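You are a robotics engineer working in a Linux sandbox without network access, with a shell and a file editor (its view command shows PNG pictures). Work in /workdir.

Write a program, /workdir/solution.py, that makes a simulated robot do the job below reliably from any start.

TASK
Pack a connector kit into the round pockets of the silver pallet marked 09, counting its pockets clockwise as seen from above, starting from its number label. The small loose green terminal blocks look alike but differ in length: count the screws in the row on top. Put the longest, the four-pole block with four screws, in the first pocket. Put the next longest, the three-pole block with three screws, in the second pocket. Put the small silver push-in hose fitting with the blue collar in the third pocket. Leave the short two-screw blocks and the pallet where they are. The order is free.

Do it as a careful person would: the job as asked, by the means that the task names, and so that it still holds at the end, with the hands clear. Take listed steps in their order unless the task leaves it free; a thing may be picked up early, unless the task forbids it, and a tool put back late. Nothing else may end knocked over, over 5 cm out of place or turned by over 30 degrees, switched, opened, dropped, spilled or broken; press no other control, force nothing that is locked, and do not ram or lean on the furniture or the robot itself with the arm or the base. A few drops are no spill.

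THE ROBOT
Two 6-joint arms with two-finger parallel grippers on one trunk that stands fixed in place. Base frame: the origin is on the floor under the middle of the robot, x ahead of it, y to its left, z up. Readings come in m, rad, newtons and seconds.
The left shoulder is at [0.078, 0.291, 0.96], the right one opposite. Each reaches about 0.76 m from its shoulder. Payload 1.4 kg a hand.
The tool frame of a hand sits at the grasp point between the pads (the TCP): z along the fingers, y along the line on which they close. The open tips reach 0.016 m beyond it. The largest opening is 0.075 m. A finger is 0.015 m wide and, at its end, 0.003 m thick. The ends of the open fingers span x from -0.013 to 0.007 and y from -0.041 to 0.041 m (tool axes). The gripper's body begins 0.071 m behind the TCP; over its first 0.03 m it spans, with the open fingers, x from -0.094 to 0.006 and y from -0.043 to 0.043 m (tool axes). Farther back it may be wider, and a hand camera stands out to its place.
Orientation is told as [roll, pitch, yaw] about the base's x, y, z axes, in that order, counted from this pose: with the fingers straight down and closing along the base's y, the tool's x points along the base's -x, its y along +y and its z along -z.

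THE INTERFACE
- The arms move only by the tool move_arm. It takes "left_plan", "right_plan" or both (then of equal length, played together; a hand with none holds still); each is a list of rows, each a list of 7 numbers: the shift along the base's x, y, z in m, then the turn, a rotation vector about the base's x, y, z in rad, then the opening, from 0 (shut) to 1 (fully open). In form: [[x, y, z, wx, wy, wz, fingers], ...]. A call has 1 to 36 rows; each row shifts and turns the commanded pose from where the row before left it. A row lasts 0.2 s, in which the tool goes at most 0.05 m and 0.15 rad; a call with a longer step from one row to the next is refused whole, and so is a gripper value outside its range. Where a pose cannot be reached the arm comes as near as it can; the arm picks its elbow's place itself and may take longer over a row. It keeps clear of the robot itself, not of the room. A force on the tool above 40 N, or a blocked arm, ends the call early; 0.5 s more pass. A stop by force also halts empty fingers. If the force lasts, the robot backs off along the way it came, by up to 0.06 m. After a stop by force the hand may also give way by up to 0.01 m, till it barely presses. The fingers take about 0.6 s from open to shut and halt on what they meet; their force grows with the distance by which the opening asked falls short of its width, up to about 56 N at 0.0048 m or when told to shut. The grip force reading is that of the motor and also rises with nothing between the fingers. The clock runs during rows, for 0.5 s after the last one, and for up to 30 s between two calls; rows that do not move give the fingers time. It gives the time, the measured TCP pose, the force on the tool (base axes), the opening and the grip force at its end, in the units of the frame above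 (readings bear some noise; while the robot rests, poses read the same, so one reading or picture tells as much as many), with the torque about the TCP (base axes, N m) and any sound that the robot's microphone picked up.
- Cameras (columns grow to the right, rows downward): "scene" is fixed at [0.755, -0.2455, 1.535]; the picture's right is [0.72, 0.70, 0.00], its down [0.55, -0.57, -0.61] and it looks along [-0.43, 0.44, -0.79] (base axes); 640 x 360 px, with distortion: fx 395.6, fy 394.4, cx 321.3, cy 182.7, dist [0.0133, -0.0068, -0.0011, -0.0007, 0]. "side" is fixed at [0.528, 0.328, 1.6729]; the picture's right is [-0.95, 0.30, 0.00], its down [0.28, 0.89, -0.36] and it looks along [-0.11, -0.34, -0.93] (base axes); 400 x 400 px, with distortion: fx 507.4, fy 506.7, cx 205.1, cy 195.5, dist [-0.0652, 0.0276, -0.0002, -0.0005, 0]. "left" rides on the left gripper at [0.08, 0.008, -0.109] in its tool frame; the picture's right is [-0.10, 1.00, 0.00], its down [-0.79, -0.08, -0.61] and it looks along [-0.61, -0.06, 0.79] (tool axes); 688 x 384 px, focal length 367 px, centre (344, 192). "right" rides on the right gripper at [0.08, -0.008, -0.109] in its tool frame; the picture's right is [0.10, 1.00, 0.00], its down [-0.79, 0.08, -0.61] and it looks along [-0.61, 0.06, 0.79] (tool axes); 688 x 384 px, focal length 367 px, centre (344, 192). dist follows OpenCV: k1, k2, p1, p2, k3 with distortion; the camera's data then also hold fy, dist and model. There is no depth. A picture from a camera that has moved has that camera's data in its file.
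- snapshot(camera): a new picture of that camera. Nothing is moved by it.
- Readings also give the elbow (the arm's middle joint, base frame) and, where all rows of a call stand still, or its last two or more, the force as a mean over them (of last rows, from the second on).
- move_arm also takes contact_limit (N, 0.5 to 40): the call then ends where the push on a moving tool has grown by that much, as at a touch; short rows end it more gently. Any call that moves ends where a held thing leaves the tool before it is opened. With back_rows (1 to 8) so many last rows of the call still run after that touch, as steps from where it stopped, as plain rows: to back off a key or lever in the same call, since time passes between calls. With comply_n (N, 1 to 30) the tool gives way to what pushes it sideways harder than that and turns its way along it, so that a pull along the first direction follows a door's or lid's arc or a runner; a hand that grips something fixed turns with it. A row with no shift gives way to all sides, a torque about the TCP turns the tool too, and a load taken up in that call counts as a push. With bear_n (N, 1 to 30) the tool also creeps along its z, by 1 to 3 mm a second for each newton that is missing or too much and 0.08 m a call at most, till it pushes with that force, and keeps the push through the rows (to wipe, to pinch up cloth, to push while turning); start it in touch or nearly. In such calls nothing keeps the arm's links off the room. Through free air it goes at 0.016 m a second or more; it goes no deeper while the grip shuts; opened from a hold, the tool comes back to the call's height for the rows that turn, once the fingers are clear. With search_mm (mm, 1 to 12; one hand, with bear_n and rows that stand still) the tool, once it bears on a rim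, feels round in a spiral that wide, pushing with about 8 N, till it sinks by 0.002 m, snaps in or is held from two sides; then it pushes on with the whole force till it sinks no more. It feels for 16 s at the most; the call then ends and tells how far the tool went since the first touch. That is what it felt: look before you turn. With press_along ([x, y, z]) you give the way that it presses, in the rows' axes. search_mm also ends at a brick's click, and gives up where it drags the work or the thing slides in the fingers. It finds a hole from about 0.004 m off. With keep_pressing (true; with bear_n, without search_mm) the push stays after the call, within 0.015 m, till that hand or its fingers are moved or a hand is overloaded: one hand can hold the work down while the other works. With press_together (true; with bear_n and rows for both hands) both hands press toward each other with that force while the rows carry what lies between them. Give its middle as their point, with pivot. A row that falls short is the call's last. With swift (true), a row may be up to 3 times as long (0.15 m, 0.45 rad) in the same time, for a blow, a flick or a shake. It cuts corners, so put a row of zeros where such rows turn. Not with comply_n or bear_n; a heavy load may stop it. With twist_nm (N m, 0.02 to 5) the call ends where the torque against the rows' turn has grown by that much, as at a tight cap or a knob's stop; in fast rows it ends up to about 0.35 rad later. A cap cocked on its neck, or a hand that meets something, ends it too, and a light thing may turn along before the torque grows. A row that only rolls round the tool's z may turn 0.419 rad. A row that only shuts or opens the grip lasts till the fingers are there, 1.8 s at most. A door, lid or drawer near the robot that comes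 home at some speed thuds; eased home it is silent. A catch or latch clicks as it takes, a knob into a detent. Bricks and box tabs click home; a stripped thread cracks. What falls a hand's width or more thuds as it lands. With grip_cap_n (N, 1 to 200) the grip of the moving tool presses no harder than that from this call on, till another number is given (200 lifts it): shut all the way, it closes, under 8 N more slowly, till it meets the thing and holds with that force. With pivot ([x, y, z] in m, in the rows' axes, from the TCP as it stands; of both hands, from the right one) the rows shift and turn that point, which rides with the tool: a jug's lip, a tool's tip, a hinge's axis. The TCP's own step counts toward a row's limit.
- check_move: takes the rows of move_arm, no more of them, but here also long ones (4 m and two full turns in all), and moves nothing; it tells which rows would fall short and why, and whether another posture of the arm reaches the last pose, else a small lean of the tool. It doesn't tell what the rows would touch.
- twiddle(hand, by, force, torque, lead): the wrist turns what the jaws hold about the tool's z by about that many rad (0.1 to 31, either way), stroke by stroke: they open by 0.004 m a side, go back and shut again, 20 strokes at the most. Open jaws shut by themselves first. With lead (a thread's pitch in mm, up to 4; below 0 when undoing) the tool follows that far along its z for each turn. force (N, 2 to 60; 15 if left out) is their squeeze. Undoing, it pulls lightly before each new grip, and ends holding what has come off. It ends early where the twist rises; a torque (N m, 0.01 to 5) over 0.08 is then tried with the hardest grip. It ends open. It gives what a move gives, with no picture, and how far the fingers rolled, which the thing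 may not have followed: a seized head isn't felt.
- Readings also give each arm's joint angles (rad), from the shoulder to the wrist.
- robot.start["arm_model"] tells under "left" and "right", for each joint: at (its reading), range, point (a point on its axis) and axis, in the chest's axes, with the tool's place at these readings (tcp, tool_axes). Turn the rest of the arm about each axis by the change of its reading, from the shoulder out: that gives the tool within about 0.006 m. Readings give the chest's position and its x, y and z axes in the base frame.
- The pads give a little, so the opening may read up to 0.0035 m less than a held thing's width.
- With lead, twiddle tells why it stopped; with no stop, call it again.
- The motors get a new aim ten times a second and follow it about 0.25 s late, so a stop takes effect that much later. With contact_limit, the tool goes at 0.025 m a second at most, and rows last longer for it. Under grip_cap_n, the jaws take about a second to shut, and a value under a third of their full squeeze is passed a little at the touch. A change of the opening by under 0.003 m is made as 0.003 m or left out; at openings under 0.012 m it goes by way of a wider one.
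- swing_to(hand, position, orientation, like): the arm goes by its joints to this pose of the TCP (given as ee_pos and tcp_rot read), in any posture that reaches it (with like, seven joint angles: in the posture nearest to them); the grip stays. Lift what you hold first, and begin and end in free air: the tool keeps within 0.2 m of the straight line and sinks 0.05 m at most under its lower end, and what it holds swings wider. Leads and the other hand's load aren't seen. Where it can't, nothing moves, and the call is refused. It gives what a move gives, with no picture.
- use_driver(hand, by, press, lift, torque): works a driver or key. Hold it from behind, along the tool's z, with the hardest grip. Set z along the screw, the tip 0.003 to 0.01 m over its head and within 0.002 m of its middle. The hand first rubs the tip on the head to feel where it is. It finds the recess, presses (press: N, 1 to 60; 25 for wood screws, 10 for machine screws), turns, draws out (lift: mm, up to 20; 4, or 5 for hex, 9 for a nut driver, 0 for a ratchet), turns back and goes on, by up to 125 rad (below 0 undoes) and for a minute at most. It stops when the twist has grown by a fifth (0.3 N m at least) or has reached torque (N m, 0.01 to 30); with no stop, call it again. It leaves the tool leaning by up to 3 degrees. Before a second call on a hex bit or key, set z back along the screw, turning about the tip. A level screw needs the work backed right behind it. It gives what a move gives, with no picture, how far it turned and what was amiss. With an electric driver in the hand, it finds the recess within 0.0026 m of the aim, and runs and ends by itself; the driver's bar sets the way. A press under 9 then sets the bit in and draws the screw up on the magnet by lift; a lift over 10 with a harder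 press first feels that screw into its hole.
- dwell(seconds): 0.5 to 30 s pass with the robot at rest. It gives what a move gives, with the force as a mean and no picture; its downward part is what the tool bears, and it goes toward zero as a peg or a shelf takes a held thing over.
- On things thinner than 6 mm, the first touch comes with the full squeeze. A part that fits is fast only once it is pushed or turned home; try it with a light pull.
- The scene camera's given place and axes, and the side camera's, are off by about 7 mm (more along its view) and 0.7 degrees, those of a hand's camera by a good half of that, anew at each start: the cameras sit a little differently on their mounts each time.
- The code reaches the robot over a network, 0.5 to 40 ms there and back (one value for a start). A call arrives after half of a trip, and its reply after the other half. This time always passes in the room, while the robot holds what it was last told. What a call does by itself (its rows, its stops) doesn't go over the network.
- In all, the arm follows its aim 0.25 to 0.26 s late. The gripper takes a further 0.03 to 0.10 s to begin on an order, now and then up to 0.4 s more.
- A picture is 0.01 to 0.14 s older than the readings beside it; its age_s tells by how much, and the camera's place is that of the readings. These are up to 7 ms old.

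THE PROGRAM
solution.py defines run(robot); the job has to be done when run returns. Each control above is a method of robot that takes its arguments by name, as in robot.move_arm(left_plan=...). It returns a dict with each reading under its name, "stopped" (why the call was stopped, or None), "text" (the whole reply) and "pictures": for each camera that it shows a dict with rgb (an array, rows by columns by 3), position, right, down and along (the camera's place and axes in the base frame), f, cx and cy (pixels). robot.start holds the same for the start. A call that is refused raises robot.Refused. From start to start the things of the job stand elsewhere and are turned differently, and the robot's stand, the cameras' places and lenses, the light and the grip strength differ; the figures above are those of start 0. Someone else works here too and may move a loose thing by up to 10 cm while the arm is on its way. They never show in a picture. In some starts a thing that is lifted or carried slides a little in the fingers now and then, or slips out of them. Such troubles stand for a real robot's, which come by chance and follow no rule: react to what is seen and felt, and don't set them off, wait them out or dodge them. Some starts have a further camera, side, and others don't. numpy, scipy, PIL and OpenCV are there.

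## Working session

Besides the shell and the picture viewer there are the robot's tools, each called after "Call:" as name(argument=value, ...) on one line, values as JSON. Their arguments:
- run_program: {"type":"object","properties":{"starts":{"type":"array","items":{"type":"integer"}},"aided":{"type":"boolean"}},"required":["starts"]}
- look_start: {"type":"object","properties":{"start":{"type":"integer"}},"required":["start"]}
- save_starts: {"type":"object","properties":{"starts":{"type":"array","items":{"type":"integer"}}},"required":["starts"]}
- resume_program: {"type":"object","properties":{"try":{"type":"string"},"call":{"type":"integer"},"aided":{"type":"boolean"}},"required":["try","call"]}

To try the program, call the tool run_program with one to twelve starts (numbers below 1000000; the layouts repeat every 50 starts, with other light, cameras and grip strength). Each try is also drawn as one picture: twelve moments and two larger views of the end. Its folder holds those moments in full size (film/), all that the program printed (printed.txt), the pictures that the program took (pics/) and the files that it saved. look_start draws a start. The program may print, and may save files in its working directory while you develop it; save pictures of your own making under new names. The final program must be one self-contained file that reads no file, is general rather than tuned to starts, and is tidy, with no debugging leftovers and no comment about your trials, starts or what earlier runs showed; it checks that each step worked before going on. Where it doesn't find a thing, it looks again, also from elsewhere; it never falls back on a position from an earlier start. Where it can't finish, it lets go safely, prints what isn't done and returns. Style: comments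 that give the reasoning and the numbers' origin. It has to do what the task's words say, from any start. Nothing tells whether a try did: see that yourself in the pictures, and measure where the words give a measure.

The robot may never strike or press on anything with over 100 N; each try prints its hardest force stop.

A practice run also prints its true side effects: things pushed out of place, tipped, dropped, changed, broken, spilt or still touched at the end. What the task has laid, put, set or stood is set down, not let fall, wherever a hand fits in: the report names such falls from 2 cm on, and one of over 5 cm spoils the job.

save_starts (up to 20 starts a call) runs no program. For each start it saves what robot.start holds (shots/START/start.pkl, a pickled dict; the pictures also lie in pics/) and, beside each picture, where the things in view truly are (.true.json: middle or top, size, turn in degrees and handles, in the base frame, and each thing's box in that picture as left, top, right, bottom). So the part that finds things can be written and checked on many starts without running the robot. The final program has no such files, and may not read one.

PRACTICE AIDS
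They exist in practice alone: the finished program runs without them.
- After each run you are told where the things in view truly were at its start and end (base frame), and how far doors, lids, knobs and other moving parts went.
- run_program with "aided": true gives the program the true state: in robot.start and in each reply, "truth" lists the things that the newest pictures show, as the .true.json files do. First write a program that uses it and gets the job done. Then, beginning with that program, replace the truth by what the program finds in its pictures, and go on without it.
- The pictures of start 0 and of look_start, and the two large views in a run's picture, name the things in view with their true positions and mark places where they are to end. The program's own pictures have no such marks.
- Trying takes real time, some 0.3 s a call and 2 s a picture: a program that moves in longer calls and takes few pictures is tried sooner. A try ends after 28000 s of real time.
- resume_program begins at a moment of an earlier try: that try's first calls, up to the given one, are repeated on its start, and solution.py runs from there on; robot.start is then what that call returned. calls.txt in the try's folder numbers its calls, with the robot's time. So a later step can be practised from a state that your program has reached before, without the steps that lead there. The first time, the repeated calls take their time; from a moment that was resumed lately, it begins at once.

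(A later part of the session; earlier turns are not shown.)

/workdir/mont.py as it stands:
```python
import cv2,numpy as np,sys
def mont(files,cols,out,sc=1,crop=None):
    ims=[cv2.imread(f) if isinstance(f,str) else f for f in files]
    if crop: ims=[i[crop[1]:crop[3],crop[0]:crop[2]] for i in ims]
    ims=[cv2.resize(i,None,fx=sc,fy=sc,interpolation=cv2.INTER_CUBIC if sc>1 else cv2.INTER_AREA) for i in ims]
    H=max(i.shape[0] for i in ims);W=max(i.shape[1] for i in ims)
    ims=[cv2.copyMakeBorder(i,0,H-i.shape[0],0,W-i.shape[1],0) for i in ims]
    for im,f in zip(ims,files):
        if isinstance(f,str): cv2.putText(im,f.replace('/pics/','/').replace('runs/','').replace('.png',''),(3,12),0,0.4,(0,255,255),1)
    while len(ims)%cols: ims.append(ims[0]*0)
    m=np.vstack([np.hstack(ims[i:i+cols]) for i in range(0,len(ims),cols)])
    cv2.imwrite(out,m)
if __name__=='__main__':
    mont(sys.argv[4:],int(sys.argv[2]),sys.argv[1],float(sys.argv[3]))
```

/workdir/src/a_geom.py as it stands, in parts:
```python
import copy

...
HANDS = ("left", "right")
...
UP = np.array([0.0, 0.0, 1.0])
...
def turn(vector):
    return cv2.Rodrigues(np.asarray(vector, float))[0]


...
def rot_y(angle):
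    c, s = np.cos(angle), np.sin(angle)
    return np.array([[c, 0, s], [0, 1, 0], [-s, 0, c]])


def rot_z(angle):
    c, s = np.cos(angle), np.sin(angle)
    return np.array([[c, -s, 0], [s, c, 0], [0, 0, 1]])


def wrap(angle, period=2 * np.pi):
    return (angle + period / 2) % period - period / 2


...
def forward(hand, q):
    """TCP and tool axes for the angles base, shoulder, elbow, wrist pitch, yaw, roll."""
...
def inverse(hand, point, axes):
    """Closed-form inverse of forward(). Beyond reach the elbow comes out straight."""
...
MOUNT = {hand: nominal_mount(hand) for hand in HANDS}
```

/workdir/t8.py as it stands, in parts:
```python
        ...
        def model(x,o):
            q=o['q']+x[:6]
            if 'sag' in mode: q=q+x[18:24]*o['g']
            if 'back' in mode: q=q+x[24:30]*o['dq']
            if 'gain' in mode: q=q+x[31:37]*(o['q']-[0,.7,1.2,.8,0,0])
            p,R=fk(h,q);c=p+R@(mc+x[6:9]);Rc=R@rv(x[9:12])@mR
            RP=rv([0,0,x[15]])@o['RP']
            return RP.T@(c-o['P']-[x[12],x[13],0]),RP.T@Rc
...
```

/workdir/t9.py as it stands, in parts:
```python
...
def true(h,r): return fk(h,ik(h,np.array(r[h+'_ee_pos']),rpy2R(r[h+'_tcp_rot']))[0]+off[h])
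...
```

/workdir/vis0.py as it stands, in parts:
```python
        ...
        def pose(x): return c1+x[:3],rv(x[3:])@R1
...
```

```bash
cd /workdir && cat > src/b_things.py <<'E'


# ----------------------------------------------------------------- the things
# Sizes were measured in calibrated pictures of the hand cameras.

BENCH_Z, PALLET_TOP, POCKET_FLOOR = 0.780, 0.815, 0.811
WORK_AREA = np.array([[0.30, -0.45], [0.85, 0.45]])  # what the arms reach of the bench

# Pallet frame: origin amid the four pockets, x toward the number label. Seen
# from above, clockwise leads from +x to -y, which gives the pockets' order.
POCKETS = np.array([[1, -1], [-1, -1], [-1, 1], [1, 1]]) * [0.0348, 0.0592]
POCKET_RADIUS = 0.021
LABEL = np.array([[0.046, -0.017], [0.054, 0.023]])  # corners of the print on the label
TOP_PLATE = np.array([0.058, 0.085])  # half sizes
PALLET_FOOT = np.array([[-0.068, -0.086], [0.064, 0.101]])  # corners of the black base

POLE_PITCH, BLOCK_DEPTH, BLOCK_HEIGHT = 0.00508, 0.0135, 0.014  # the green body, without pins
PINS = 0.0045  # what pins and screw heads add to the depth
SCREW_ROW = 0.0018  # the row on top lies this far off the middle
FITTING_LENGTH, FITTING_RADIUS, COLLAR_RADIUS, COLLAR_LENGTH = 0.020, 0.0062, 0.0055, 0.003

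KIT = {"four-pole block": 0, "three-pole block": 1, "fitting": 2}  # and the index of its pocket


def place_points(points, pose, floor=0.0):
    """Points of a thing that stands at pose (x, y, yaw) on that floor."""
    return points @ rot_z(pose[2]).T + [pose[0], pose[1], floor]


def seen_from(pose, xy):
    """Bench positions in the frame of a thing at pose (x, y, yaw)."""
    return (np.asarray(xy)[..., :2] - pose[:2]) @ rot_z(pose[2])[:2, :2]


def circle(radius, count):
    angle = np.arange(count) * 2 * np.pi / count
    return radius * np.c_[np.cos(angle), np.sin(angle), np.zeros(count)]


def box(low, high):
    return np.array(list(itertools.product(*zip(low, high))), float)


@dataclass(frozen=True, eq=False)
class Shape:
    """One way for a part to rest. Its origin lies on the floor, under its middle."""
    name: str
    colour: str
    painted: np.ndarray  # corners of the coloured body
    size: tuple  # along x, y, z; it is best gripped across y
    poles: int = 0  # screws that show on top
    fallen: bool = False


def all_shapes():
    shapes = []
    for poles, name in ((2, "two-pole block"), (3, "three-pole block"), (4, "four-pole block")):
        length = poles * POLE_PITCH
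        x, y = BLOCK_DEPTH / 2, length / 2
        # On the side away from the pins, the last 4.5 mm are undercut by 4 mm.
        flat = np.vstack([box([-x, -y, 0], [x - 0.0045, y, BLOCK_HEIGHT]),
                          box([-x, -y, 0.004], [x, y, BLOCK_HEIGHT])])
        shapes.append(Shape(name, "green", flat, (BLOCK_DEPTH + PINS, length, BLOCK_HEIGHT), poles))
        for size in ((BLOCK_HEIGHT, length, BLOCK_DEPTH), (BLOCK_DEPTH, BLOCK_HEIGHT, length)):
            corners = box([-size[0] / 2, -size[1] / 2, 0], [size[0] / 2, size[1] / 2, size[2]])
            shapes.append(Shape(name, "green", corners, size, fallen=True))
    width = 2 * FITTING_RADIUS
    collar = np.vstack([circle(COLLAR_RADIUS, 24) + UP * (FITTING_LENGTH - back) for back in (0, COLLAR_LENGTH)])
    lying = (collar - UP * FITTING_LENGTH / 2) @ rot_y(np.pi / 2).T + UP * FITTING_RADIUS
    shapes.append(Shape("fitting", "blue", collar, (width, width, FITTING_LENGTH)))
    shapes.append(Shape("fitting", "blue", lying, (FITTING_LENGTH, width, width), fallen=True))
    return shapes


SHAPES = all_shapes()


@dataclass(eq=False)
class Part:
    """A loose part as last seen."""
    shape: Shape
    pose: np.ndarray  # x, y, yaw
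    floor: float
    distance: float  # of the camera that saw it

    @property
    def middle(self):
        return np.r_[self.pose[:2], self.floor + self.shape.size[2] / 2]

    @property
    def radius(self):
        return np.hypot(*self.shape.size[:2]) / 2

    @property
    def is_round(self):
        return self.shape.name == "fitting" and not self.shape.fallen


# A finger's silhouette in the tool frame, in mm, with y counted from the pad:
# down the outer edge on the camera's side, round the tip, up the inner back edge.
FINGER_EDGE = 1e-3 * np.array([
    [5.5, 23.2, -50.5], [5.5, 20.5, -43.5], [5.5, 17.5, -36.5], [5.5, 14.5, -29.5], [5.5, 11.5, -22.5],
    [5.5, 8.9, -16.5], [5.5, 6.9, -10.5], [5.5, 6.0, -5.5], [5.5, 5.1, -0.5], [5.5, 4.2, 4.5],
    [5.5, 3.4, 8.5], [5.5, 2.8, 12.0], [5.5, 1.0, 13.3], [-7.1, -0.1, 12.0], [-9.9, -0.2, 8.5],
    [-13.2, -0.2, 4.5], [-17.4, -0.2, -0.5], [-21.7, 0.0, -5.5], [-26.3, 0.3, -10.5],
    [-31.8, 0.7, -16.5], [-37.3, 1.1, -22.5], [-43.7, 1.6, -29.5]])
FINGER_TIP = 12  # index of the tip in FINGER_EDGE


def both_fingers(points, gap):
    points = points + [0, gap / 2, 0]
    return np.array([points, points * [1, -1, 1]])
E
cat > src/c_belief.py <<'E'


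# ------------------------------------------------- pictures and what they tell
# The readings miss the true hand by up to 20 mm and 4 degrees. Nearly all of
# that is a constant offset in each joint and in the camera's mount, so one
# Kalman filter learns these 12 errors per arm along with the places of the
# pallet and of the part in work.

JOINT_ERROR = [0.015, 0.012, 0.012, 0.040, 0.020, 0.030]  # standard deviations
MOUNT_ERROR = [0.004, 0.003, 0.0045, 0.006, 0.006, 0.006]
VIEW_SLOP = [0.0007] * 3 + [0.002] * 3  # what that model leaves unexplained in a picture
EDGE_BIAS = 0.8  # px; blur makes all outlines of a picture a little too wide or too narrow
BASE_PLAY = 0.0026  # backlash of the base joint, to each side
GRIPPER_ROW = 315  # the gripper's body fills the picture below this row


class View:
    """A hand camera's picture and the state of the arm that took it."""

    def __init__(self, hand, picture, play, gap):
        self.hand, self.gap = hand, gap
        self.focal = picture["f"]
        self.centre = np.array([picture["cx"], picture["cy"]]) - 0.5
        frame = np.column_stack([picture["right"], picture["down"], picture["along"]])
        axes = Rotation.from_matrix(frame).as_matrix() @ MOUNT[hand][1].T
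        self.q = inverse(hand, picture["position"] - axes @ MOUNT[hand][0], axes)
        self.q[0] -= play

        rgb = picture["rgb"].astype(np.float32)
        self.gray = np.log(rgb.mean(2) + 8)
        # The brighter half of any picture is bare gray bench, so it gives the white point.
        rgb = cv2.GaussianBlur(rgb, (0, 0), 0.6)
        pixels = rgb[:GRIPPER_ROW:4, ::4].reshape(-1, 3)
        bright = pixels[pixels.mean(1) >= np.percentile(pixels.mean(1), 60)]
        bright = bright[bright.max(1) <= max(250, np.percentile(bright.max(1), 20))] + 1
        white = np.median(bright / bright.mean(1, keepdims=True), axis=0)
        red, green, blue = np.moveaxis(np.log(rgb / white + 0.08 * np.median(bright)), 2, 0)
        # Scaled so that the parts' plastic reads about 1; the bench stays under 0.25.
        self.colour = {"green": (green - (red + blue) / 2 - abs(red - blue) / 4) / 0.28,
                       "blue": (blue - np.maximum(red, green)) / 0.45}


class Camera:
    """Where a view was taken from, given an arm's 12 errors."""

    def __init__(self, view, errors, slop=np.zeros(6)):
        self.view = view
        place, axes = MOUNT[view.hand]
        self.mount = place + errors[6:9], turn(errors[9:12]) @ axes
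        tcp, tool = forward(view.hand, view.q + errors[:6])
        self.place = tcp + tool @ self.mount[0] + slop[:3]
        self.axes = turn(slop[3:]) @ tool @ self.mount[1]

    def project(self, points, on_tool=False):
        place, axes = self.mount if on_tool else (self.place, self.axes)
        local = (points - place) @ axes
        return local[..., :2] / np.maximum(local[..., 2:], 0.01) * self.view.focal + self.view.centre

    def hit(self, pixel, z):
        """The point at height z that shows at this pixel; far off if the ray doesn't sink."""
        ray = self.axes @ np.r_[(pixel - self.view.centre) / self.view.focal, 1]
        return self.place + ray * (z - self.place[2]) / min(ray[2], -1e-3)

    def clear_field(self):
        """1 where the picture shows the room, 0 on and near the gripper and the border."""
        clear = np.zeros(self.view.gray.shape, np.uint8)
        clear[:GRIPPER_ROW] = 1
        roots = np.array([[-0.080, 0.002, -0.068], [0.006, 0.034, -0.075]])
        for finger in both_fingers(np.vstack([FINGER_EDGE, roots]), self.view.gap):
            cv2.fillPoly(clear, [self.project(finger, on_tool=True).round().astype(np.int32)], 0)
        return cv2.erode(clear, np.ones((7, 7), np.uint8), borderValue=0).astype(np.float32)


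def sample(image, pixels):
    """Interpolated values; 0 outside the picture."""
    return map_coordinates(image, [pixels[..., 1], pixels[..., 0]], order=1)


class Belief:
    """Mean and covariance of both arms' errors and of two poses (x, y, yaw)."""
    SLOTS = {"left": np.arange(12), "right": np.arange(12, 24),
             "pallet": np.arange(24, 27), "part": np.arange(27, 30)}

    def __init__(self):
        self.mean = np.zeros(30)
        self.cov = np.diag(np.r_[(JOINT_ERROR + MOUNT_ERROR) * 2, np.ones(6)] ** 2)

    def __getitem__(self, name):
        return self.mean[self.SLOTS[name]]

    def camera(self, view):
        return Camera(view, self[view.hand])

    def restart(self, name, pose):
        """Take pose as a mere guess, good to 3 cm and 0.15 rad."""
        slot = self.SLOTS[name]
        self.mean[slot] = pose
        self.cov[slot, :] = self.cov[:, slot] = 0
        self.cov[slot, slot] = np.array([0.03, 0.03, 0.15]) ** 2

    def drift(self, hand, travel):
        """The offsets change a little with posture, so recent pictures count for more."""
        slot = self.SLOTS[hand][:6]
        self.cov[slot, slot] += 0.0015**2 * abs(travel)

    def accept(self, fit):
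        """Carry a finished fit over to all that is correlated with it."""
        slot, size = fit.slot, len(fit.slot)
        prior = self.cov[np.ix_(slot, slot)]
        gain = np.linalg.solve(prior, self.cov[slot]).T
        self.mean += gain @ (fit.values[:size] - self.mean[slot])
        self.cov += gain @ (fit.cov[:size, :size] - prior) @ gain.T
        self.cov = (self.cov + self.cov.T) / 2


class Fit:
    """Fits one arm's errors and one thing's pose to one view, with the belief as prior.

    A model is a function of (camera, the thing's pose, edge bias in px).
    """

    def __init__(self, belief, view, name):
        self.view = view
        self.slot = np.r_[belief.SLOTS[view.hand], belief.SLOTS[name]]
        self.prior = np.r_[belief.mean[self.slot], np.zeros(7)]
        self.cov = block_diag(belief.cov[np.ix_(self.slot, self.slot)], np.diag(np.r_[VIEW_SLOP, EDGE_BIAS] ** 2))
        self.root = np.linalg.cholesky(self.cov)
        self.shift = np.zeros(len(self.prior))  # from the prior, in standard deviations

    @property
    def values(self):
        return self.prior + self.root @ self.shift

    @property
    def surprise(self):
        return np.linalg.norm(self.shift)

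    def evaluate(self, model, shift=None):
        values = self.values if shift is None else self.prior + self.root @ shift
        return model(Camera(self.view, values[:12], values[15:21]), values[12:15], values[21])

    def solve(self, misfit, rounds):
        """Gauss-Newton on a misfit in standard deviations; Cauchy weights mute outliers."""
        unit = np.eye(len(self.shift))
        for _ in range(rounds):
            error = self.evaluate(misfit)
            slope = np.array([self.evaluate(misfit, self.shift + 1e-4 * step) - error for step in unit]) / 1e-4
            weighted = slope / (1 + (error / max(1.0, 2 * np.median(abs(error)))) ** 2)
            information = unit + weighted @ slope.T
            self.shift = self.shift - np.linalg.solve(information, self.shift + weighted @ error)
        self.cov = self.root @ np.linalg.solve(information, self.root.T)
        return self.evaluate(misfit)
E
cat > src/d_vision.py <<'E'


# --------------------------------------------------------------- fitting edges
# Fingers and pocket rims are both darker inside than outside. An outline is a
# model that gives pixels on such an edge and the unit normals toward the bright side.

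def with_normals(pixels, ahead, bias):
    along = ahead - pixels
    along /= np.linalg.norm(along, axis=1, keepdims=True) + 1e-12
    normals = along[:, ::-1] * [-1, 1]
    return pixels + bias * normals, normals


def finger_outline(camera, pose, bias):
    along = np.vstack([np.gradient(FINGER_EDGE[:FINGER_TIP], axis=0), [0, -0.003, 0],
                       np.gradient(FINGER_EDGE[FINGER_TIP + 1:], axis=0)])
    points = both_fingers(FINGER_EDGE, camera.view.gap).reshape(-1, 3)
    ahead = points + 0.01 * np.vstack([along, -along * [1, -1, 1]])
    return with_normals(camera.project(points, True), camera.project(ahead, True), 0.3 * bias)


RIMS = np.vstack([circle(POCKET_RADIUS, 36) + np.r_[pocket, 0] for pocket in POCKETS])
RIMS_AHEAD = RIMS + 0.01 * np.tile(np.cross(UP, circle(POCKET_RADIUS, 36)), (4, 1))


def rim_outline(camera, pose, bias):
    # The brightness step lies 0.7 px inside the rim on average.
    return with_normals(camera.project(place_points(RIMS, pose, PALLET_TOP)),
                        camera.project(place_points(RIMS_AHEAD, pose, PALLET_TOP)), bias - 0.7)


def edge_directions(gray, blur):
    """The brightness gradient, scaled so that faint and strong edges count nearly alike."""
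    smooth = cv2.GaussianBlur(gray, (0, 0), blur)
    gradient = np.array([cv2.Sobel(smooth, -1, 1, 0), cv2.Sobel(smooth, -1, 0, 1)]) / 8
    return gradient / (np.hypot(*gradient) + 0.02)


def rough_matches(fit, outline, clear):
    """Draws outlines from the prior, slides each over the picture and gives the best three."""
    shifts = np.random.default_rng(0).normal(size=(60, len(fit.shift))) * 1.2
    shifts[0] = 0
    drawn = [fit.evaluate(outline, shift) for shift in shifts]
    usable = sample(clear, drawn[0][0]) > 0.5
    if usable.sum() < 12:
        return []
    offsets = np.array([(pixels - drawn[0][0])[usable].mean(0) for pixels, _ in drawn])
    span = int(np.clip(2.5 * offsets.std(0).max(), 6, 70))
    field = np.pad(edge_directions(fit.view.gray, 1.6) * clear, ((0, 0), (span, span), (span, span)))
    height, width = clear.shape
    matches = []
    for (pixels, normals), offset in zip(drawn, offsets):
        pixels = pixels - offset
        score = np.zeros((2 * span + 1,) * 2, np.float32)
        step = 1 + usable.sum() // 80
        for (x, y), normal in zip(pixels[::step].round().astype(int), normals[::step].astype(np.float32)):
            if 0 <= x < width and 0 <= y < height:
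                window = field[:, y:y + 2 * span + 1, x:x + 2 * span + 1]
                score += normal[0] * window[0] + normal[1] * window[1]
        row, column = np.unravel_index(score.argmax(), score.shape)
        matches.append((score.max(), pixels + [column - span, row - span]))
    return [(pixels, usable) for _, pixels in sorted(matches, key=lambda match: -match[0])[:3]]


def fit_outline(fit, outline, clear):
    """Gives the best fit, how many points lie on an edge and how many are in view."""
    gray = cv2.GaussianBlur(fit.view.gray, (0, 0), 0.7)
    best = None, 0, 0
    for goal, usable in rough_matches(fit, outline, clear):
        trial = copy.copy(fit)
        trial.solve(lambda *state: (outline(*state)[0] - goal)[usable].ravel() / 6, 3)
        for radius in (6, 4, 3, 2, 2):
            pixels, normals = trial.evaluate(outline)
            steps = np.arange(-radius - 0.5, radius + 0.51, 0.25)
            lines = pixels[:, None] + steps[:, None] * normals[:, None]
            profile = sample(gray, lines)
            rise = profile[:, 4:] - profile[:, :-4]  # over one pixel
            # While the search is wide, a strong edge must not outvote a near one.
            merit = np.minimum(rise, 0.1) + 0.1 * rise - 0.004 * abs(steps[2:-2]) if radius > 3 else rise
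            found = pixels + steps[2:-2][merit.argmax(1), None] * normals
            in_view = sample(clear, lines).min(1) > 0.99
            weight = np.clip(rise.max(1) / 0.04, 0, 1) * in_view

            def off_edge(*state):
                return np.sum((outline(*state)[0] - found) * normals, axis=1)

            trial.solve(lambda *state: off_edge(*state) * weight / (radius / 2), 2)
        hits = np.sum(weight * (abs(trial.evaluate(off_edge)) < 0.8))
        if hits > best[1]:
            best = trial, hits, in_view.sum()
    return best


def sight_fingers(belief, view):
    """Learns from the fingers' outline how the camera sits on the hand."""
    clear = np.zeros(view.gray.shape, np.float32)
    clear[:GRIPPER_ROW + 15] = 1
    fit, hits, in_view = fit_outline(Fit(belief, view, "part"), finger_outline, clear)
    good = hits > 0.7 * max(in_view, 30) and fit.surprise < 7
    if good:
        belief.accept(fit)
    return good


# ------------------------------------------------------------------ the pallet

def sight_pallet(belief, view):
    """Updates the belief from the rims, if they are where it expects them."""
    fit, hits, in_view = fit_outline(Fit(belief, view, "pallet"), rim_outline, belief.camera(view).clear_field())
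    good = hits > 0.5 * max(in_view, 30) and fit.surprise < 7
    if good:
        belief.accept(fit)
    return good


def top_view(camera, image, z, cell):
    """The work area at height z as seen from straight above; rows are y, columns x."""
    x, y = np.meshgrid(*(np.arange(low, high, cell) for low, high in WORK_AREA.T))
    pixels = camera.project(np.dstack([x, y, np.full_like(x, z)])).astype(np.float32)
    return cv2.remap(image, pixels[..., 0], pixels[..., 1], cv2.INTER_LINEAR)


def guess_pallet(camera):
    """The pose, up to a half turn, at which four rings best match the pockets."""
    cell = 0.002
    clear = cv2.erode(top_view(camera, camera.clear_field(), PALLET_TOP, cell), np.ones((5, 5), np.uint8))
    field = edge_directions(top_view(camera, camera.view.gray, PALLET_TOP, cell), 0.8) * clear
    x, y = np.meshgrid(*[np.arange(-14, 15, dtype=np.float32)] * 2)
    radius = np.hypot(x, y) + 1e-6
    ring = np.exp(-(radius - POCKET_RADIUS / cell + 0.5) ** 2 / 2)
    rings = sum(cv2.filter2D(part, -1, ring * way / radius / ring.sum()) for part, way in zip(field, (x, y)))
    # An arm that isn't calibrated yet stretches the pattern by up to a tenth.
    rings = cv2.GaussianBlur(cv2.dilate(rings, np.ones((5, 5), np.uint8)), (0, 0), 1.0)
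    best = -np.inf, None
    for yaw in np.radians(np.arange(0, 180, 3)):
        steps = (POCKETS @ rot_z(yaw)[:2, :2].T / cell).round().astype(int)
        score = sum(np.roll(rings, -step[::-1], (0, 1)) for step in steps)
        row, column = np.unravel_index(score.argmax(), score.shape)
        if score.max() > best[0]:
            best = score.max(), np.r_[WORK_AREA[0] + cell * np.array([column, row]), yaw]
    return best[1]


def label_evidence(camera, pose):
    """Above 0 if the dark print lies on the +x side of pose, below 0 if on the other."""
    x, y = np.meshgrid(*(np.arange(low, high, 0.0005) for low, high in LABEL.T))
    patch = np.c_[x.ravel(), y.ravel(), np.zeros(x.size)]
    clear, contrast = camera.clear_field(), []
    for half_turn in (0, np.pi):
        pixels = camera.project(place_points(patch, pose + [0, 0, half_turn], PALLET_TOP))
        if sample(clear, pixels).min() < 0.5:
            return 0.0
        contrast.append(np.diff(np.percentile(sample(camera.view.gray, pixels), [10, 90]))[0])
    return contrast[0] - contrast[1]


def floor_at(pallet, xy):
    local = seen_from(pallet, xy)
    if np.linalg.norm(local - POCKETS, axis=1).min() < POCKET_RADIUS - 0.005:
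        return POCKET_FLOOR
    return PALLET_TOP if (abs(local) < TOP_PLATE).all() else BENCH_Z


# ------------------------------------------------------------------- the parts
# The coloured bodies are convex, so an outline is told by how far it extends in
# each of 24 directions. A direction whose farthest point is hidden is left out.

DIRECTIONS = circle(1.0, 24)[:, :2]


@dataclass
class Blob:
    colour: str
    centre: np.ndarray
    directions: np.ndarray
    extents: np.ndarray


def find_blobs(camera):
    """Green and blue patches that lie alone, unlike those on boards and in trays."""
    view, clear = camera.view, camera.clear_field()
    coloured = np.maximum(*view.colour.values()) > 0.35
    blobs = []
    for colour, strength in view.colour.items():
        mask = cv2.morphologyEx((strength > 0.35).astype(np.uint8), cv2.MORPH_CLOSE, np.ones((3, 3), np.uint8))
        _, labels, stats, centres = cv2.connectedComponentsWithStats(mask)
        for label, (x, y, width, height, area) in enumerate(stats):
            if label == 0 or area < 12 or max(width, height) > 130:
                continue
            corner = np.maximum([x - 8, y - 8], 0)
            window = np.s_[corner[1]:y + height + 8, corner[0]:x + width + 8]
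            own = (labels[window] == label).astype(np.uint8)
            near, around = (cv2.dilate(own, np.ones((size, size), np.uint8)) > 0 for size in (5, 15))
            if strength[window][own > 0].max() < 0.6 or coloured[window][around & ~near].mean() > 0.25:
                continue
            fine = cv2.resize(strength[window] * near, None, fx=4, fy=4, interpolation=cv2.INTER_LINEAR)
            points = (np.argwhere(fine > 0.4)[:, ::-1] + 0.5) / 4 - 0.5 + corner
            spread = points @ DIRECTIONS.T
            # Along a straight side, the whole side has to be in view.
            hidden = sample(clear, points) < 0.5
            seen = ~(hidden[:, None] & (spread > spread.max(0) - 0.5)).any(0)
            if seen.sum() >= 12:
                blobs.append(Blob(colour, centres[label], DIRECTIONS[seen], spread.max(0)[seen]))
    return blobs


def extent_error(blob, pixels):
    """By how many px the outline of these pixels passes the blob's, direction by direction."""
    return (pixels @ blob.directions.T).max(-2) - blob.extents


def screw_contrast(camera, part):
    """How much paler the top is on each screw than on the plastic beside it; the weakest counts."""
    poles = part.shape.poles
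    y = (np.arange(2 * poles - 1) - poles + 1) * POLE_PITCH / 2
    row = np.c_[np.full_like(y, -SCREW_ROW), y, np.full_like(y, BLOCK_HEIGHT)]
    best = -1.0
    for nudge in itertools.product((-0.0007, 0, 0.0007), (-0.0007, 0, 0.0007), [0]):
        green = sample(camera.view.colour["green"], camera.project(place_points(row + nudge, part.pose, part.floor)))
        screws, between = green[::2], green[1::2]
        best = max(best, (between - np.maximum(screws[:-1], screws[1:])).min())
    return best


def barrel_contrast(camera, part):
    """How much the fitting's metal body differs from what lies to both sides of it."""
    axis = np.array([1.0, 0, 0]) if part.shape.fallen else UP
    middle = UP * part.shape.size[2] / 2
    spine = place_points(middle + np.linspace(-0.008, 0.003, 8)[:, None] * axis, part.pose, part.floor)
    across = np.cross(spine[-1] - spine[0], spine[0] - camera.place)
    across *= FITTING_RADIUS / np.linalg.norm(across)
    steps = np.linspace(0.6, 1.4, 7)[:, None, None]
    sides = [sample(camera.view.gray, camera.project(spine + side * steps * across)) for side in (1, -1)]
    return min(abs(gray[2:] - gray[:-2]).max(0).mean() for gray in sides)


def match_shape(camera, blob, shape, floor):
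    """For each of 72 yaws, the part that would show as this blob, and the misfit in px."""
    yaws = np.radians(np.arange(0, 360, 5))
    bodies = np.array([shape.painted @ rot_z(yaw).T for yaw in yaws]) + UP * floor
    middles = (bodies.max(1) + bodies.min(1)) / 2
    height = middles[0, 2]
    places = camera.hit(blob.centre, height) - middles
    design = np.c_[blob.directions, np.ones(len(blob.directions))]
    # Shift and edge bias are solved for; the extra row holds the bias near 0.
    solver = np.linalg.pinv(np.vstack([design, [0, 0, 2.0]]))[:, :-1]
    for _ in range(2):
        error = extent_error(blob, camera.project(bodies + places[:, None]))
        solved = error @ solver.T
        pixels = camera.project(middles + places) - solved[:, :2]
        places = np.array([camera.hit(pixel, height) for pixel in pixels]) - middles
    misfit = np.sqrt(np.mean((error - solved @ design.T) ** 2, axis=1) + 0.15 * solved[:, 2] ** 2)
    distance = np.linalg.norm(places[0] + middles[0] - camera.place)
    return [Part(shape, np.r_[place[:2], yaw], floor, distance) for place, yaw in zip(places, yaws)], misfit


def identify(camera, blob, pallet):
    """The part that best explains a blob, or None.

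    Blocks are told apart by their outline and by the screws on top, and a fitting
    that stands from one that lies by where its metal body shows.
    """
    best, best_cost = None, np.inf
    for floor in (BENCH_Z, POCKET_FLOOR, PALLET_TOP):
        spot = camera.hit(blob.centre, floor + 0.01)[:2]
        if (spot < WORK_AREA[0]).any() or (spot > WORK_AREA[1]).any():
            continue
        if floor > BENCH_Z and (abs(seen_from(pallet, spot)) > TOP_PLATE + 0.02).any():
            continue
        for shape in (shape for shape in SHAPES if shape.colour == blob.colour):
            parts, misfits = match_shape(camera, blob, shape, floor)
            for part, misfit in zip(parts, misfits):
                millimetres = misfit * part.distance / camera.view.focal * 1000
                if misfit > min(misfits.min() + 0.6, max(1.2, misfit / millimetres)):
                    continue
                if floor_at(pallet, part.pose) != floor:
                    continue
                cost = misfit + 0.25 * shape.fallen
                if shape.poles:
                    cost -= 3 * np.clip(screw_contrast(camera, part), 0, 0.2)
                if shape.name == "fitting":
                    cost -= 3 * min(barrel_contrast(camera, part), 0.3)
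                if cost < best_cost:
                    best, best_cost = part, cost
    return best


def sight_part(belief, view, part):
    """Updates the belief from the part's outline, if it is where the belief expects it."""
    camera = belief.camera(view)
    expected = camera.project(place_points(part.shape.painted, belief["part"], part.floor)).mean(0)
    blobs = [blob for blob in find_blobs(camera) if blob.colour == part.shape.colour]
    if not blobs:
        return False
    blob = min(blobs, key=lambda blob: np.linalg.norm(blob.centre - expected))

    def misfit(camera, pose, bias):
        pixels = camera.project(place_points(part.shape.painted, pose, part.floor))
        return (extent_error(blob, pixels) + bias) / 1.5  # neighbouring directions err alike

    fit = Fit(belief, view, "part")
    error = fit.solve(misfit, 6)
    good = fit.surprise < 6 and np.median(abs(error)) < 1.0
    if good:
        belief.accept(fit)
        part.pose = belief["part"]
    return good
E
sed -i 's/^import copy$/import copy\nimport itertools\nfrom dataclasses import dataclass/' src/a_geom.py
cat > replay.py <<'E'
import sys,pickle,time,json
src=''.join(open(f'src/{n}.py').read() for n in ('a_geom','b_things','c_belief','d_vision'))
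open('lib.py','w').write(src)
from lib import *
import lib
from mont import mont
np.set_printoptions(precision=1,suppress=True,linewidth=170)
def truepallet(T):
    t=T['conveyor pallet'];y=np.radians(t['yaw']);return np.r_[np.array(t['centre'][:2])+rot_z(y)[:2,:2]@[-.002,.0073],y]
def pe(a,b): return np.r_[(a-b)[:2]*1e3,np.degrees(wrap(a[2]-b[2],np.pi))]
def spy():
    o=lib.fit_outline
    def f(*a):
        r=o(*a);spy.last=r;return r
    lib.fit_outline=f
spy()
def last():
    f,h,n=spy.last;return f'{h:.0f}/{n} s={f.surprise if f else -1:.1f}'
E
cat > t16.py <<'E'
from replay import *
for k in range(40):
    d=pickle.load(open(f'shots/{k}/start.pkl','rb'));s=f'{k}'
    T={t['name']:t for c in ('scene','side','left','right') for t in json.load(open(f'shots/{k}/pics/000_{c}.true.json'))['things']}
    tp=truepallet(T)
    for h in HANDS:
        b=Belief();v=View(h,d['pictures'][h],0,d[h+'_finger_gap']);t=time.time()
        ok=sight_fingers(b,v);s+=f' | {h[0]} F{int(ok)} {last()}'
        g=guess_pallet(b.camera(v));b.restart('pallet',g);ok=sight_pallet(b,v)
        c=b.camera(v);p=b['pallet'];ev=label_evidence(c,p)*np.sign(np.cos(p[2]-tp[2]))
        s+=f' P{int(ok)} {last()} {pe(p,tp).round().astype(int)} lab {ev:.2f}'
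    print(s,f'{time.time()-t:.1f}')
E
python3 t16.py
```

```text
0 | l F1 42/44 s=2.3 P0 47/137 s=1.8 [-100  -72   68] lab 0.19 | r F1 42/43 s=1.9 P0 55/119 s=2.7 [-80   6 -73] lab -0.05 0.4
1 | l F1 43/44 s=1.5 P0 39/130 s=3.3 [-147  -34   84] lab 0.00 | r F1 40/44 s=1.0 P0 26/128 s=1.6 [-179  -46  -87] lab 0.07 0.3
2 | l F1 43/44 s=1.8 P0 51/144 s=3.6 [-128  -11  -70] lab 0.90 | r F1 41/44 s=1.3 P0 32/130 s=1.8 [ -76 -139  -34] lab -0.31 0.4
3 | l F1 44/44 s=2.6 P1 127/131 s=1.8 [-3 12  1] lab 1.32 | r F1 42/43 s=2.5 P0 22/122 s=2.6 [-208 -482   84] lab 0.00 0.4
4 | l F1 43/44 s=0.7 P0 38/144 s=3.1 [-121  -53  -88] lab 0.59 | r F1 44/44 s=1.4 P0 21/132 s=3.8 [-195 -533  -22] lab -0.00 0.3
5 | l F1 40/42 s=2.4 P0 38/144 s=8.2 [-29 -25  76] lab -0.14 | r F1 41/44 s=1.2 P0 27/144 s=2.5 [-189 -487   -5] lab 0.00 0.3
6 | l F1 42/44 s=1.7 P1 140/144 s=1.0 [ 5 -1 -1] lab 0.76 | r F1 44/44 s=1.2 P0 19/144 s=2.7 [-115 -387  -55] lab -0.77 0.3
7 | l F1 43/44 s=1.4 P0 24/144 s=3.6 [-175   38  -49] lab -0.00 | r F1 44/44 s=1.7 P0 28/144 s=1.5 [-199 -490  -70] lab -0.00 0.3
8 | l F1 39/43 s=1.4 P0 42/144 s=1.8 [-147  -32   84] lab -0.05 | r F1 44/44 s=1.6 P0 25/108 s=3.1 [-189 -506  -36] lab 0.00 0.3
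9 | l F1 44/44 s=1.9 P0 40/144 s=4.1 [ -9   9 -85] lab -0.29 | r F1 40/41 s=2.9 P1 76/115 s=2.2 [-85  17   1] lab -0.01 0.3
10 | l F1 43/44 s=1.4 P1 120/120 s=1.5 [-4  3  0] lab 0.00 | r F1 39/44 s=1.8 P0 39/108 s=3.8 [  84 -246  -80] lab 0.00 0.3
11 | l F1 42/43 s=1.3 P1 142/144 s=2.5 [13 -5 -1] lab 1.27 | r F1 44/44 s=1.8 P0 27/131 s=4.7 [-167 -445   69] lab -0.00 0.3
12 | l F1 44/44 s=1.2 P0 46/144 s=5.1 [-44 -20  -6] lab 0.87 | r F1 39/44 s=1.8 P0 49/138 s=5.4 [-66   6   0] lab -0.00 0.3
13 | l F1 43/44 s=2.2 P1 64/99 s=4.2 [-68  -4  31] lab 0.00 | r F1 43/44 s=1.2 P0 27/128 s=3.5 [-250 -531   76] lab -0.00 0.3
14 | l F1 42/44 s=1.8 P0 41/144 s=2.4 [ -1  11 -83] lab -0.35 | r F1 40/44 s=0.8 P0 29/139 s=4.3 [-97 -23  13] lab 0.25 0.4
15 | l F1 42/44 s=2.1 P0 51/144 s=3.9 [-150  -16   58] lab 0.11 | r F1 41/44 s=3.2 P0 29/135 s=2.5 [-152 -520  -38] lab 0.00 0.4
16 | l F1 40/44 s=2.5 P0 63/144 s=1.0 [-27 -14  78] lab -0.07 | r F1 38/44 s=1.2 P0 23/80 s=1.5 [-37 -92 -24] lab -0.00 0.4
17 | l F1 41/43 s=1.4 P0 28/72 s=0.7 [-58 -21  87] lab -0.00 | r F1 40/44 s=0.6 P0 27/125 s=2.6 [-214 -315  -90] lab -0.00 0.4
18 | l F1 44/44 s=1.6 P0 63/144 s=2.6 [-17  10 -86] lab 0.42 | r F1 39/44 s=1.9 P0 31/133 s=2.0 [-123  -28   73] lab 0.04 0.4
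19 | l F1 44/44 s=2.1 P1 138/144 s=1.6 [-3  8  2] lab 1.25 | r F1 41/44 s=1.9 P0 21/127 s=6.1 [ -92 -229  -74] lab 0.00 0.4
20 | l F1 41/44 s=1.5 P0 42/144 s=3.0 [-63 -16  -7] lab 0.76 | r F1 44/44 s=2.3 P0 25/71 s=4.8 [-151 -296   59] lab -0.00 0.4
21 | l F1 41/42 s=2.5 P1 117/133 s=2.3 [9 4 1] lab 0.43 | r F1 42/43 s=1.8 P0 28/129 s=4.2 [  32 -230  -80] lab -0.03 0.3
22 | l F1 41/44 s=1.3 P1 124/129 s=1.2 [ 4 -2 -1] lab -0.00 | r F1 41/44 s=2.2 P0 49/144 s=2.8 [  87 -221  -67] lab -0.33 0.3
23 | l F1 43/44 s=1.5 P1 59/108 s=3.0 [ -5 -36 -48] lab 0.00 | r F1 42/44 s=1.4 P0 21/118 s=2.6 [ -80 -363  -44] lab 0.02 0.3
24 | l F1 41/44 s=1.1 P0 35/144 s=6.3 [-130  -37   -5] lab 0.05 | r F1 43/44 s=2.1 P0 30/108 s=3.3 [ -82 -227   88] lab 0.12 0.3
25 | l F1 44/44 s=1.3 P0 35/131 s=3.7 [-166  -18   84] lab 0.03 | r F1 42/44 s=1.2 P0 21/128 s=5.3 [-164 -274   87] lab 0.00 0.3
26 | l F1 43/44 s=1.7 P1 142/144 s=1.1 [6 4 1] lab 1.35 | r F1 43/44 s=1.1 P0 45/126 s=2.7 [ 115 -286   44] lab -0.04 0.3
27 | l F1 41/44 s=2.7 P1 126/128 s=1.5 [  3 -16  -5] lab 0.99 | r F1 39/43 s=1.8 P0 19/139 s=6.9 [-120 -459   50] lab 0.00 0.3
28 | l F1 44/44 s=2.6 P1 143/144 s=2.8 [-3 -2 -1] lab 1.76 | r F1 41/44 s=1.4 P0 34/132 s=1.2 [-153  -49   -1] lab -0.24 0.3
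29 | l F1 42/44 s=2.4 P1 142/144 s=1.6 [-9  6  2] lab 1.17 | r F1 41/44 s=2.0 P0 36/134 s=2.7 [-107    7  -76] lab -0.41 0.3
30 | l F1 43/44 s=2.0 P0 63/131 s=1.5 [-38  22 -84] lab -0.41 | r F1 40/44 s=2.1 P0 28/134 s=3.1 [ -54 -190   36] lab -0.28 0.3
31 | l F1 43/44 s=2.4 P0 56/144 s=1.4 [ 45 -46 -55] lab 0.01 | r F1 41/44 s=1.7 P0 30/125 s=2.8 [  65 -632   56] lab 0.00 0.3
32 | l F1 44/44 s=1.6 P0 51/144 s=3.7 [-115  -91   24] lab 0.24 | r F1 43/44 s=1.2 P0 18/128 s=2.3 [-115 -375  -18] lab -0.01 0.3
33 | l F1 44/44 s=0.7 P1 134/140 s=2.1 [-5 11  2] lab 0.83 | r F1 43/43 s=2.4 P0 21/144 s=3.8 [-226 -463   68] lab 0.00 0.3
34 | l F1 43/44 s=1.9 P0 39/144 s=3.3 [ -4 -76  82] lab -0.24 | r F1 43/44 s=0.8 P0 23/119 s=3.3 [-124 -348  -71] lab -0.00 0.3
35 | l F1 43/44 s=2.2 P1 134/144 s=1.2 [3 4 1] lab 1.10 | r F1 43/44 s=2.9 P0 30/144 s=3.5 [-144 -506   88] lab -0.09 0.3
36 | l F1 41/44 s=2.0 P1 131/144 s=1.1 [ 6 -7 -2] lab 0.78 | r F1 42/44 s=2.1 P0 26/108 s=2.6 [-189 -459  -34] lab 0.00 0.3
37 | l F1 41/43 s=1.6 P0 36/136 s=1.8 [-104  -97    6] lab -0.80 | r F1 44/44 s=2.0 P0 21/136 s=2.2 [-222 -507   48] lab -0.00 0.3
38 | l F1 43/44 s=1.3 P0 39/116 s=2.8 [  8 -46  48] lab 0.00 | r F1 40/43 s=1.1 P0 20/108 s=3.3 [-186 -550  -66] lab -0.00 0.3
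39 | l F1 42/44 s=1.4 P1 128/130 s=1.3 [ 1 11  4] lab 1.16 | r F1 41/44 s=1.3 P0 24/95 s=2.7 [ -34 -229  -42] lab 0.00 0.3
```

```bash
cd /workdir && cat > t17.py <<'E'
from replay import *
ims=[]
for k in (0,1,2,4,5,8,9,12,14,16,18,20,24,25,30,37):
    d=pickle.load(open(f'shots/{k}/start.pkl','rb'));h='left'
    b=Belief();v=View(h,d['pictures'][h],0,d[h+'_finger_gap']);sight_fingers(b,v);c=b.camera(v)
    im=top_view(c,d['pictures'][h]['rgb'],PALLET_TOP,.001)[430:830,50:500]
    ims.append(im[...,::-1].copy())
mont(ims,4,'v/a.png',.75)
E
python3 t17.py
```

```text
(no output)
```

View /workdir/v/a.png

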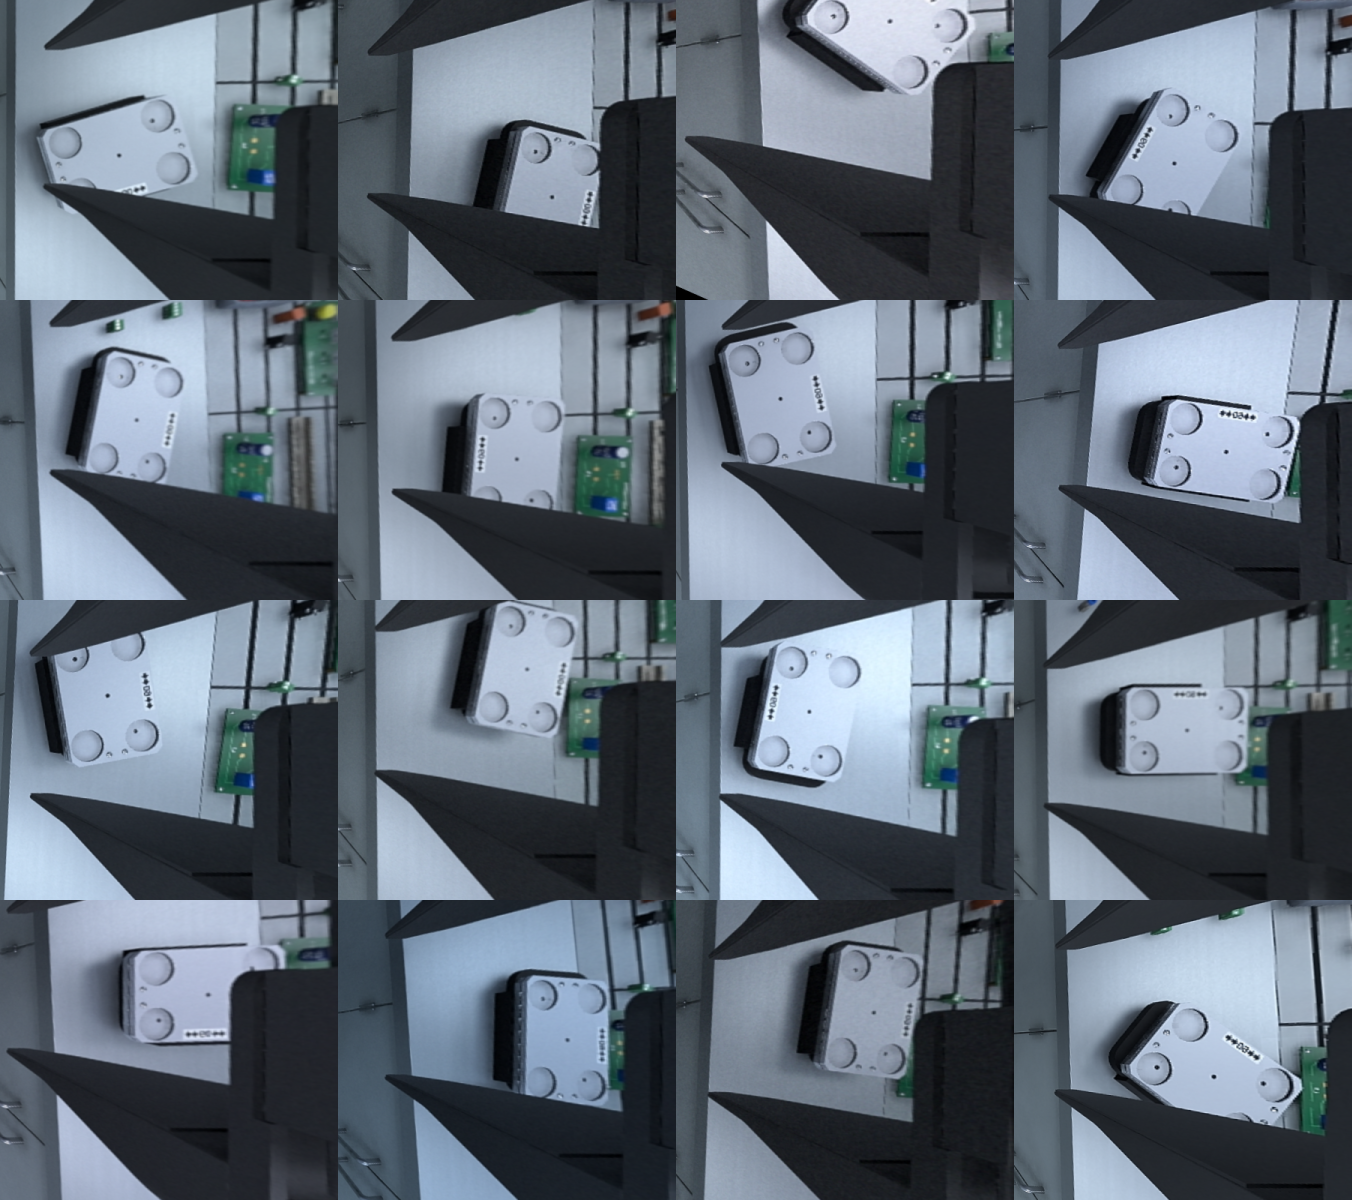

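```bash
cd /workdir && python3 - <<'E'
s=open('src/d_vision.py').read()
a=s.index('def guess_pallet');b=s.index('def label_evidence')
s=s[:a]+'''def guess_pallet(camera):
    """The pose, up to a half turn, at which four rings best match the pockets."""
    cell = 0.0015
    clear = cv2.erode(top_view(camera, camera.clear_field(), PALLET_TOP, cell), np.ones((5, 5), np.uint8))
    gray = top_view(camera, camera.view.gray, PALLET_TOP, cell)
    silver = cv2.medianBlur(gray, 5) > np.percentile(camera.view.gray, 80) - 0.7
    x, y = edge_directions(gray, 0.7) * clear * silver
    # With all angles doubled, edges along a ring add up and a straight edge cancels out.
    edges = (x + 1j * y) ** 2
    x, y = np.meshgrid(*[np.arange(-18, 19)] * 2)
    ring = np.exp(-((np.hypot(x, y) - POCKET_RADIUS / cell + 1) / 2) ** 2 + 2j * np.arctan2(y, x))
    rings = sum(cv2.filter2D(np.float32(part(edges)), -1, part(ring)) for part in (np.real, np.imag))
    # An arm that isn't calibrated yet stretches the pattern by up to a tenth.
    rings = cv2.GaussianBlur(cv2.dilate(np.maximum(rings, 0) ** 2, np.ones((7, 7), np.uint8)), (0, 0), 1.5)
    best = -np.inf, None
    for yaw in np.radians(np.arange(0, 180, 3)):
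        steps = (POCKETS @ rot_z(yaw)[:2, :2].T / cell).round().astype(int)
        score = sum(np.roll(rings, -step[::-1], (0, 1)) for step in steps)
        row, column = np.unravel_index(score.argmax(), score.shape)
        if score.max() > best[0]:
            best = score.max(), np.r_[WORK_AREA[0] + cell * np.array([column, row]), yaw]
    return best[1]


'''+s[b:]
s=s.replace('good = hits > 0.5 * max(in_view, 30) and fit.surprise < 7','good = hits > 0.75 * max(in_view, 30) and fit.surprise < 7')
open('src/d_vision.py','w').write(s)
E
cat > t16.py <<'E'
from replay import *
o=[]
for k in range(40):
    d=pickle.load(open(f'shots/{k}/start.pkl','rb'));s=f'{k}'
    T={t['name']:t for c in ('scene','side','left','right') for t in json.load(open(f'shots/{k}/pics/000_{c}.true.json'))['things']}
    tp=truepallet(T)
    for h in HANDS:
        b=Belief();v=View(h,d['pictures'][h],0,d[h+'_finger_gap']);t=time.time()
        ok=sight_fingers(b,v);c=b.camera(v)
        vis=sample(c.clear_field(),c.project(place_points(RIMS,tp,PALLET_TOP))).mean()
        g=guess_pallet(b.camera(v));b.restart('pallet',g);ok=sight_pallet(b,v)
        c=b.camera(v);p=b['pallet'];ev=label_evidence(c,p)*np.sign(np.cos(p[2]-tp[2]))
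        good=abs(pe(p,tp)).max()<35
        if (not ok and vis>.5) or (ok and not good): print(k,h,f'vis {vis:.2f} P{int(ok)} {last()} {pe(p,tp).round().astype(int)}')
        if ok and good: o.append((vis,spy.last[1]/spy.last[2],ev))
print(len(o),(np.array(o).T*100).round().astype(int))
E
python3 t16.py
```

```text
2 left vis 0.67 P0 36/144 s=2.4 [-80   2  56]
5 left vis 0.82 P0 45/144 s=7.0 [-16  -9  -2]
9 right vis 0.75 P1 70/85 s=4.7 [ 14 110  -1]
12 left vis 0.70 P0 44/144 s=3.1 [ 1 -2  3]
18 right vis 0.57 P0 41/85 s=2.8 [-88  58  34]
20 left vis 0.74 P0 40/144 s=2.6 [-19 -13  -1]
21 right vis 0.78 P0 40/108 s=4.1 [38 79 28]
23 left vis 0.56 P0 48/144 s=2.8 [ 32 -45   1]
24 left vis 0.69 P0 39/144 s=7.7 [-86 -33  -5]
25 left vis 0.50 P0 57/129 s=3.9 [-82  -5  -6]
26 right vis 0.50 P1 68/72 s=3.1 [-51 110  -2]
30 left vis 0.78 P0 50/144 s=4.9 [-14   3   3]
37 left vis 0.77 P0 40/137 s=1.8 [-61 -74  -3]
30 [[ 83  50  91  73 100  79  55  90  88 100  61  88  79  76  93 100 100 100  91  95  95 100 100  71  60 100  50 100 100 100]
 [ 99  95  97  94  97  89  91 100 100  99  91  99  91  88  88  98  96  88  96  99  98  99  99  99 100  96  98  93  91  98]
 [  0   0 132 126  76   0  81 107   0 126  90 117   0  61  53 105 126  43   0 135 100 176 116 149   0  84 125 110  78 116]]
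```

```bash
cd /workdir && python3 - <<'E'
s=open('src/d_vision.py').read()
a=s.index('def rough_matches');b=s.index('def fit_outline')
s=s[:a]+'''def rough_matches(fit, outline, clear):
    """Draws outlines from the prior, slides each over the picture and gives the best three."""
    shifts = np.random.default_rng(0).normal(size=(80, len(fit.shift))) * 1.1
    shifts[0] = 0
    drawn = [fit.evaluate(outline, shift) for shift in shifts]
    usable = sample(clear, drawn[0][0]) > 0.5
    if usable.sum() < 12:
        return []
    offsets = np.array([(pixels - drawn[0][0])[usable].mean(0) for pixels, _ in drawn])
    span = int(np.clip(3 * offsets.std(0).max(), 6, 70))
    # One map for each of 16 normals: a sharp edge that faces that way scores, any other costs a little.
    x, y = edge_directions(fit.view.gray, 1.0) * clear
    strength, facing = x**2 + y**2, np.arctan2(y, x)
    maps = [np.pad(cv2.GaussianBlur(strength * (np.maximum(np.cos(facing - angle), 0) ** 6 - 0.1), (0, 0), 1.5), span)
            for angle in np.arange(16, dtype=np.float32) * np.float32(np.pi / 8)]
    height, width = clear.shape
    step = 1 + usable.sum() // 80
    matches = []
    for (pixels, normals), offset in zip(drawn, offsets):
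        pixels = pixels - offset
        ways = (np.arctan2(normals[:, 1], normals[:, 0]) * 8 / np.pi).round().astype(int) % 16
        score = np.zeros((2 * span + 1,) * 2, np.float32)
        for (x, y), way in zip(pixels[::step].round().astype(int), ways[::step]):
            if 0 <= x < width and 0 <= y < height:
                score += maps[way][y:y + 2 * span + 1, x:x + 2 * span + 1]
        row, column = np.unravel_index(score.argmax(), score.shape)
        matches.append((score.max(), pixels + [column - span, row - span]))
    return [(pixels, usable) for _, pixels in sorted(matches, key=lambda match: -match[0])[:3]]


'''+s[b:]
open('src/d_vision.py','w').write(s)
s=open('src/c_belief.py').read()
s=s.replace("good to 3 cm and 0.15 rad","good to 3 cm and 0.1 rad").replace("[0.03, 0.03, 0.15]","[0.03, 0.03, 0.1]")
open('src/c_belief.py','w').write(s)
E
python3 t16.py
```

```text
2 left vis 0.67 P0 34/144 s=2.8 [-79   2  56]
9 right vis 0.75 P0 76/144 s=3.1 [-20  39 -31]
12 left vis 0.69 P0 43/144 s=3.0 [ 1 -2  3]
18 right vis 0.57 P0 44/85 s=2.9 [-88  58  34]
21 right vis 0.78 P0 45/119 s=4.6 [38 79 28]
23 left vis 0.56 P0 64/123 s=1.1 [ 32 -45   1]
24 left vis 0.69 P0 36/144 s=5.2 [-86 -35  -5]
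25 left vis 0.50 P0 54/126 s=3.9 [-82  -5  -6]
26 right vis 0.50 P1 68/72 s=3.1 [-50 110  -2]
30 left vis 0.78 P0 52/144 s=4.5 [-14   3   3]
33 [[ 83  50  91  73  82 100  79  57  90  88 100  61  88  79  75  93 100 100  74 100  91  95  95 100 100  71  60 100  50 100 100  77 100]
 [ 99  96  97  94  90  97  89  91 100 100  99  91  99  91  88  88  98  96  86  88  96  99  98  99  99  99  99  96  98  93  91  99  98]
 [  0   0 132 126  48  76   0  81 107   0 126  91 118   0  61  54 105 125  62  43   0 136 100 175 116 149   0  83 125 110  79   0 116]]
```

```bash
cd /workdir && cat > t17.py <<'E'
from replay import *
ims=[]
for k,h in ((12,'left'),(30,'left'),(9,'right'),(21,'right')):
    d=pickle.load(open(f'shots/{k}/start.pkl','rb'))
    b=Belief();v=View(h,d['pictures'][h],0,d[h+'_finger_gap']);sight_fingers(b,v);c=b.camera(v)
    g=guess_pallet(c);b.restart('pallet',g);f=Fit(b,v,'pallet');im=d['pictures'][h]['rgb'][...,::-1].copy()
    im[c.clear_field()<.5]//=2
    for p in f.evaluate(rim_outline)[0]: cv2.circle(im,tuple(p.round().astype(int).tolist()),0,(0,255,0),-1)
    for (px,u),col in zip(rough_matches(f,rim_outline,c.clear_field()),((0,0,255),)):
        for p in px: cv2.circle(im,tuple(p.round().astype(int).tolist()),0,col,-1)
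    ims.append(im)
mont(ims,2,'v/a.png',1)
E
python3 t17.py
```

```text
(no output)
```

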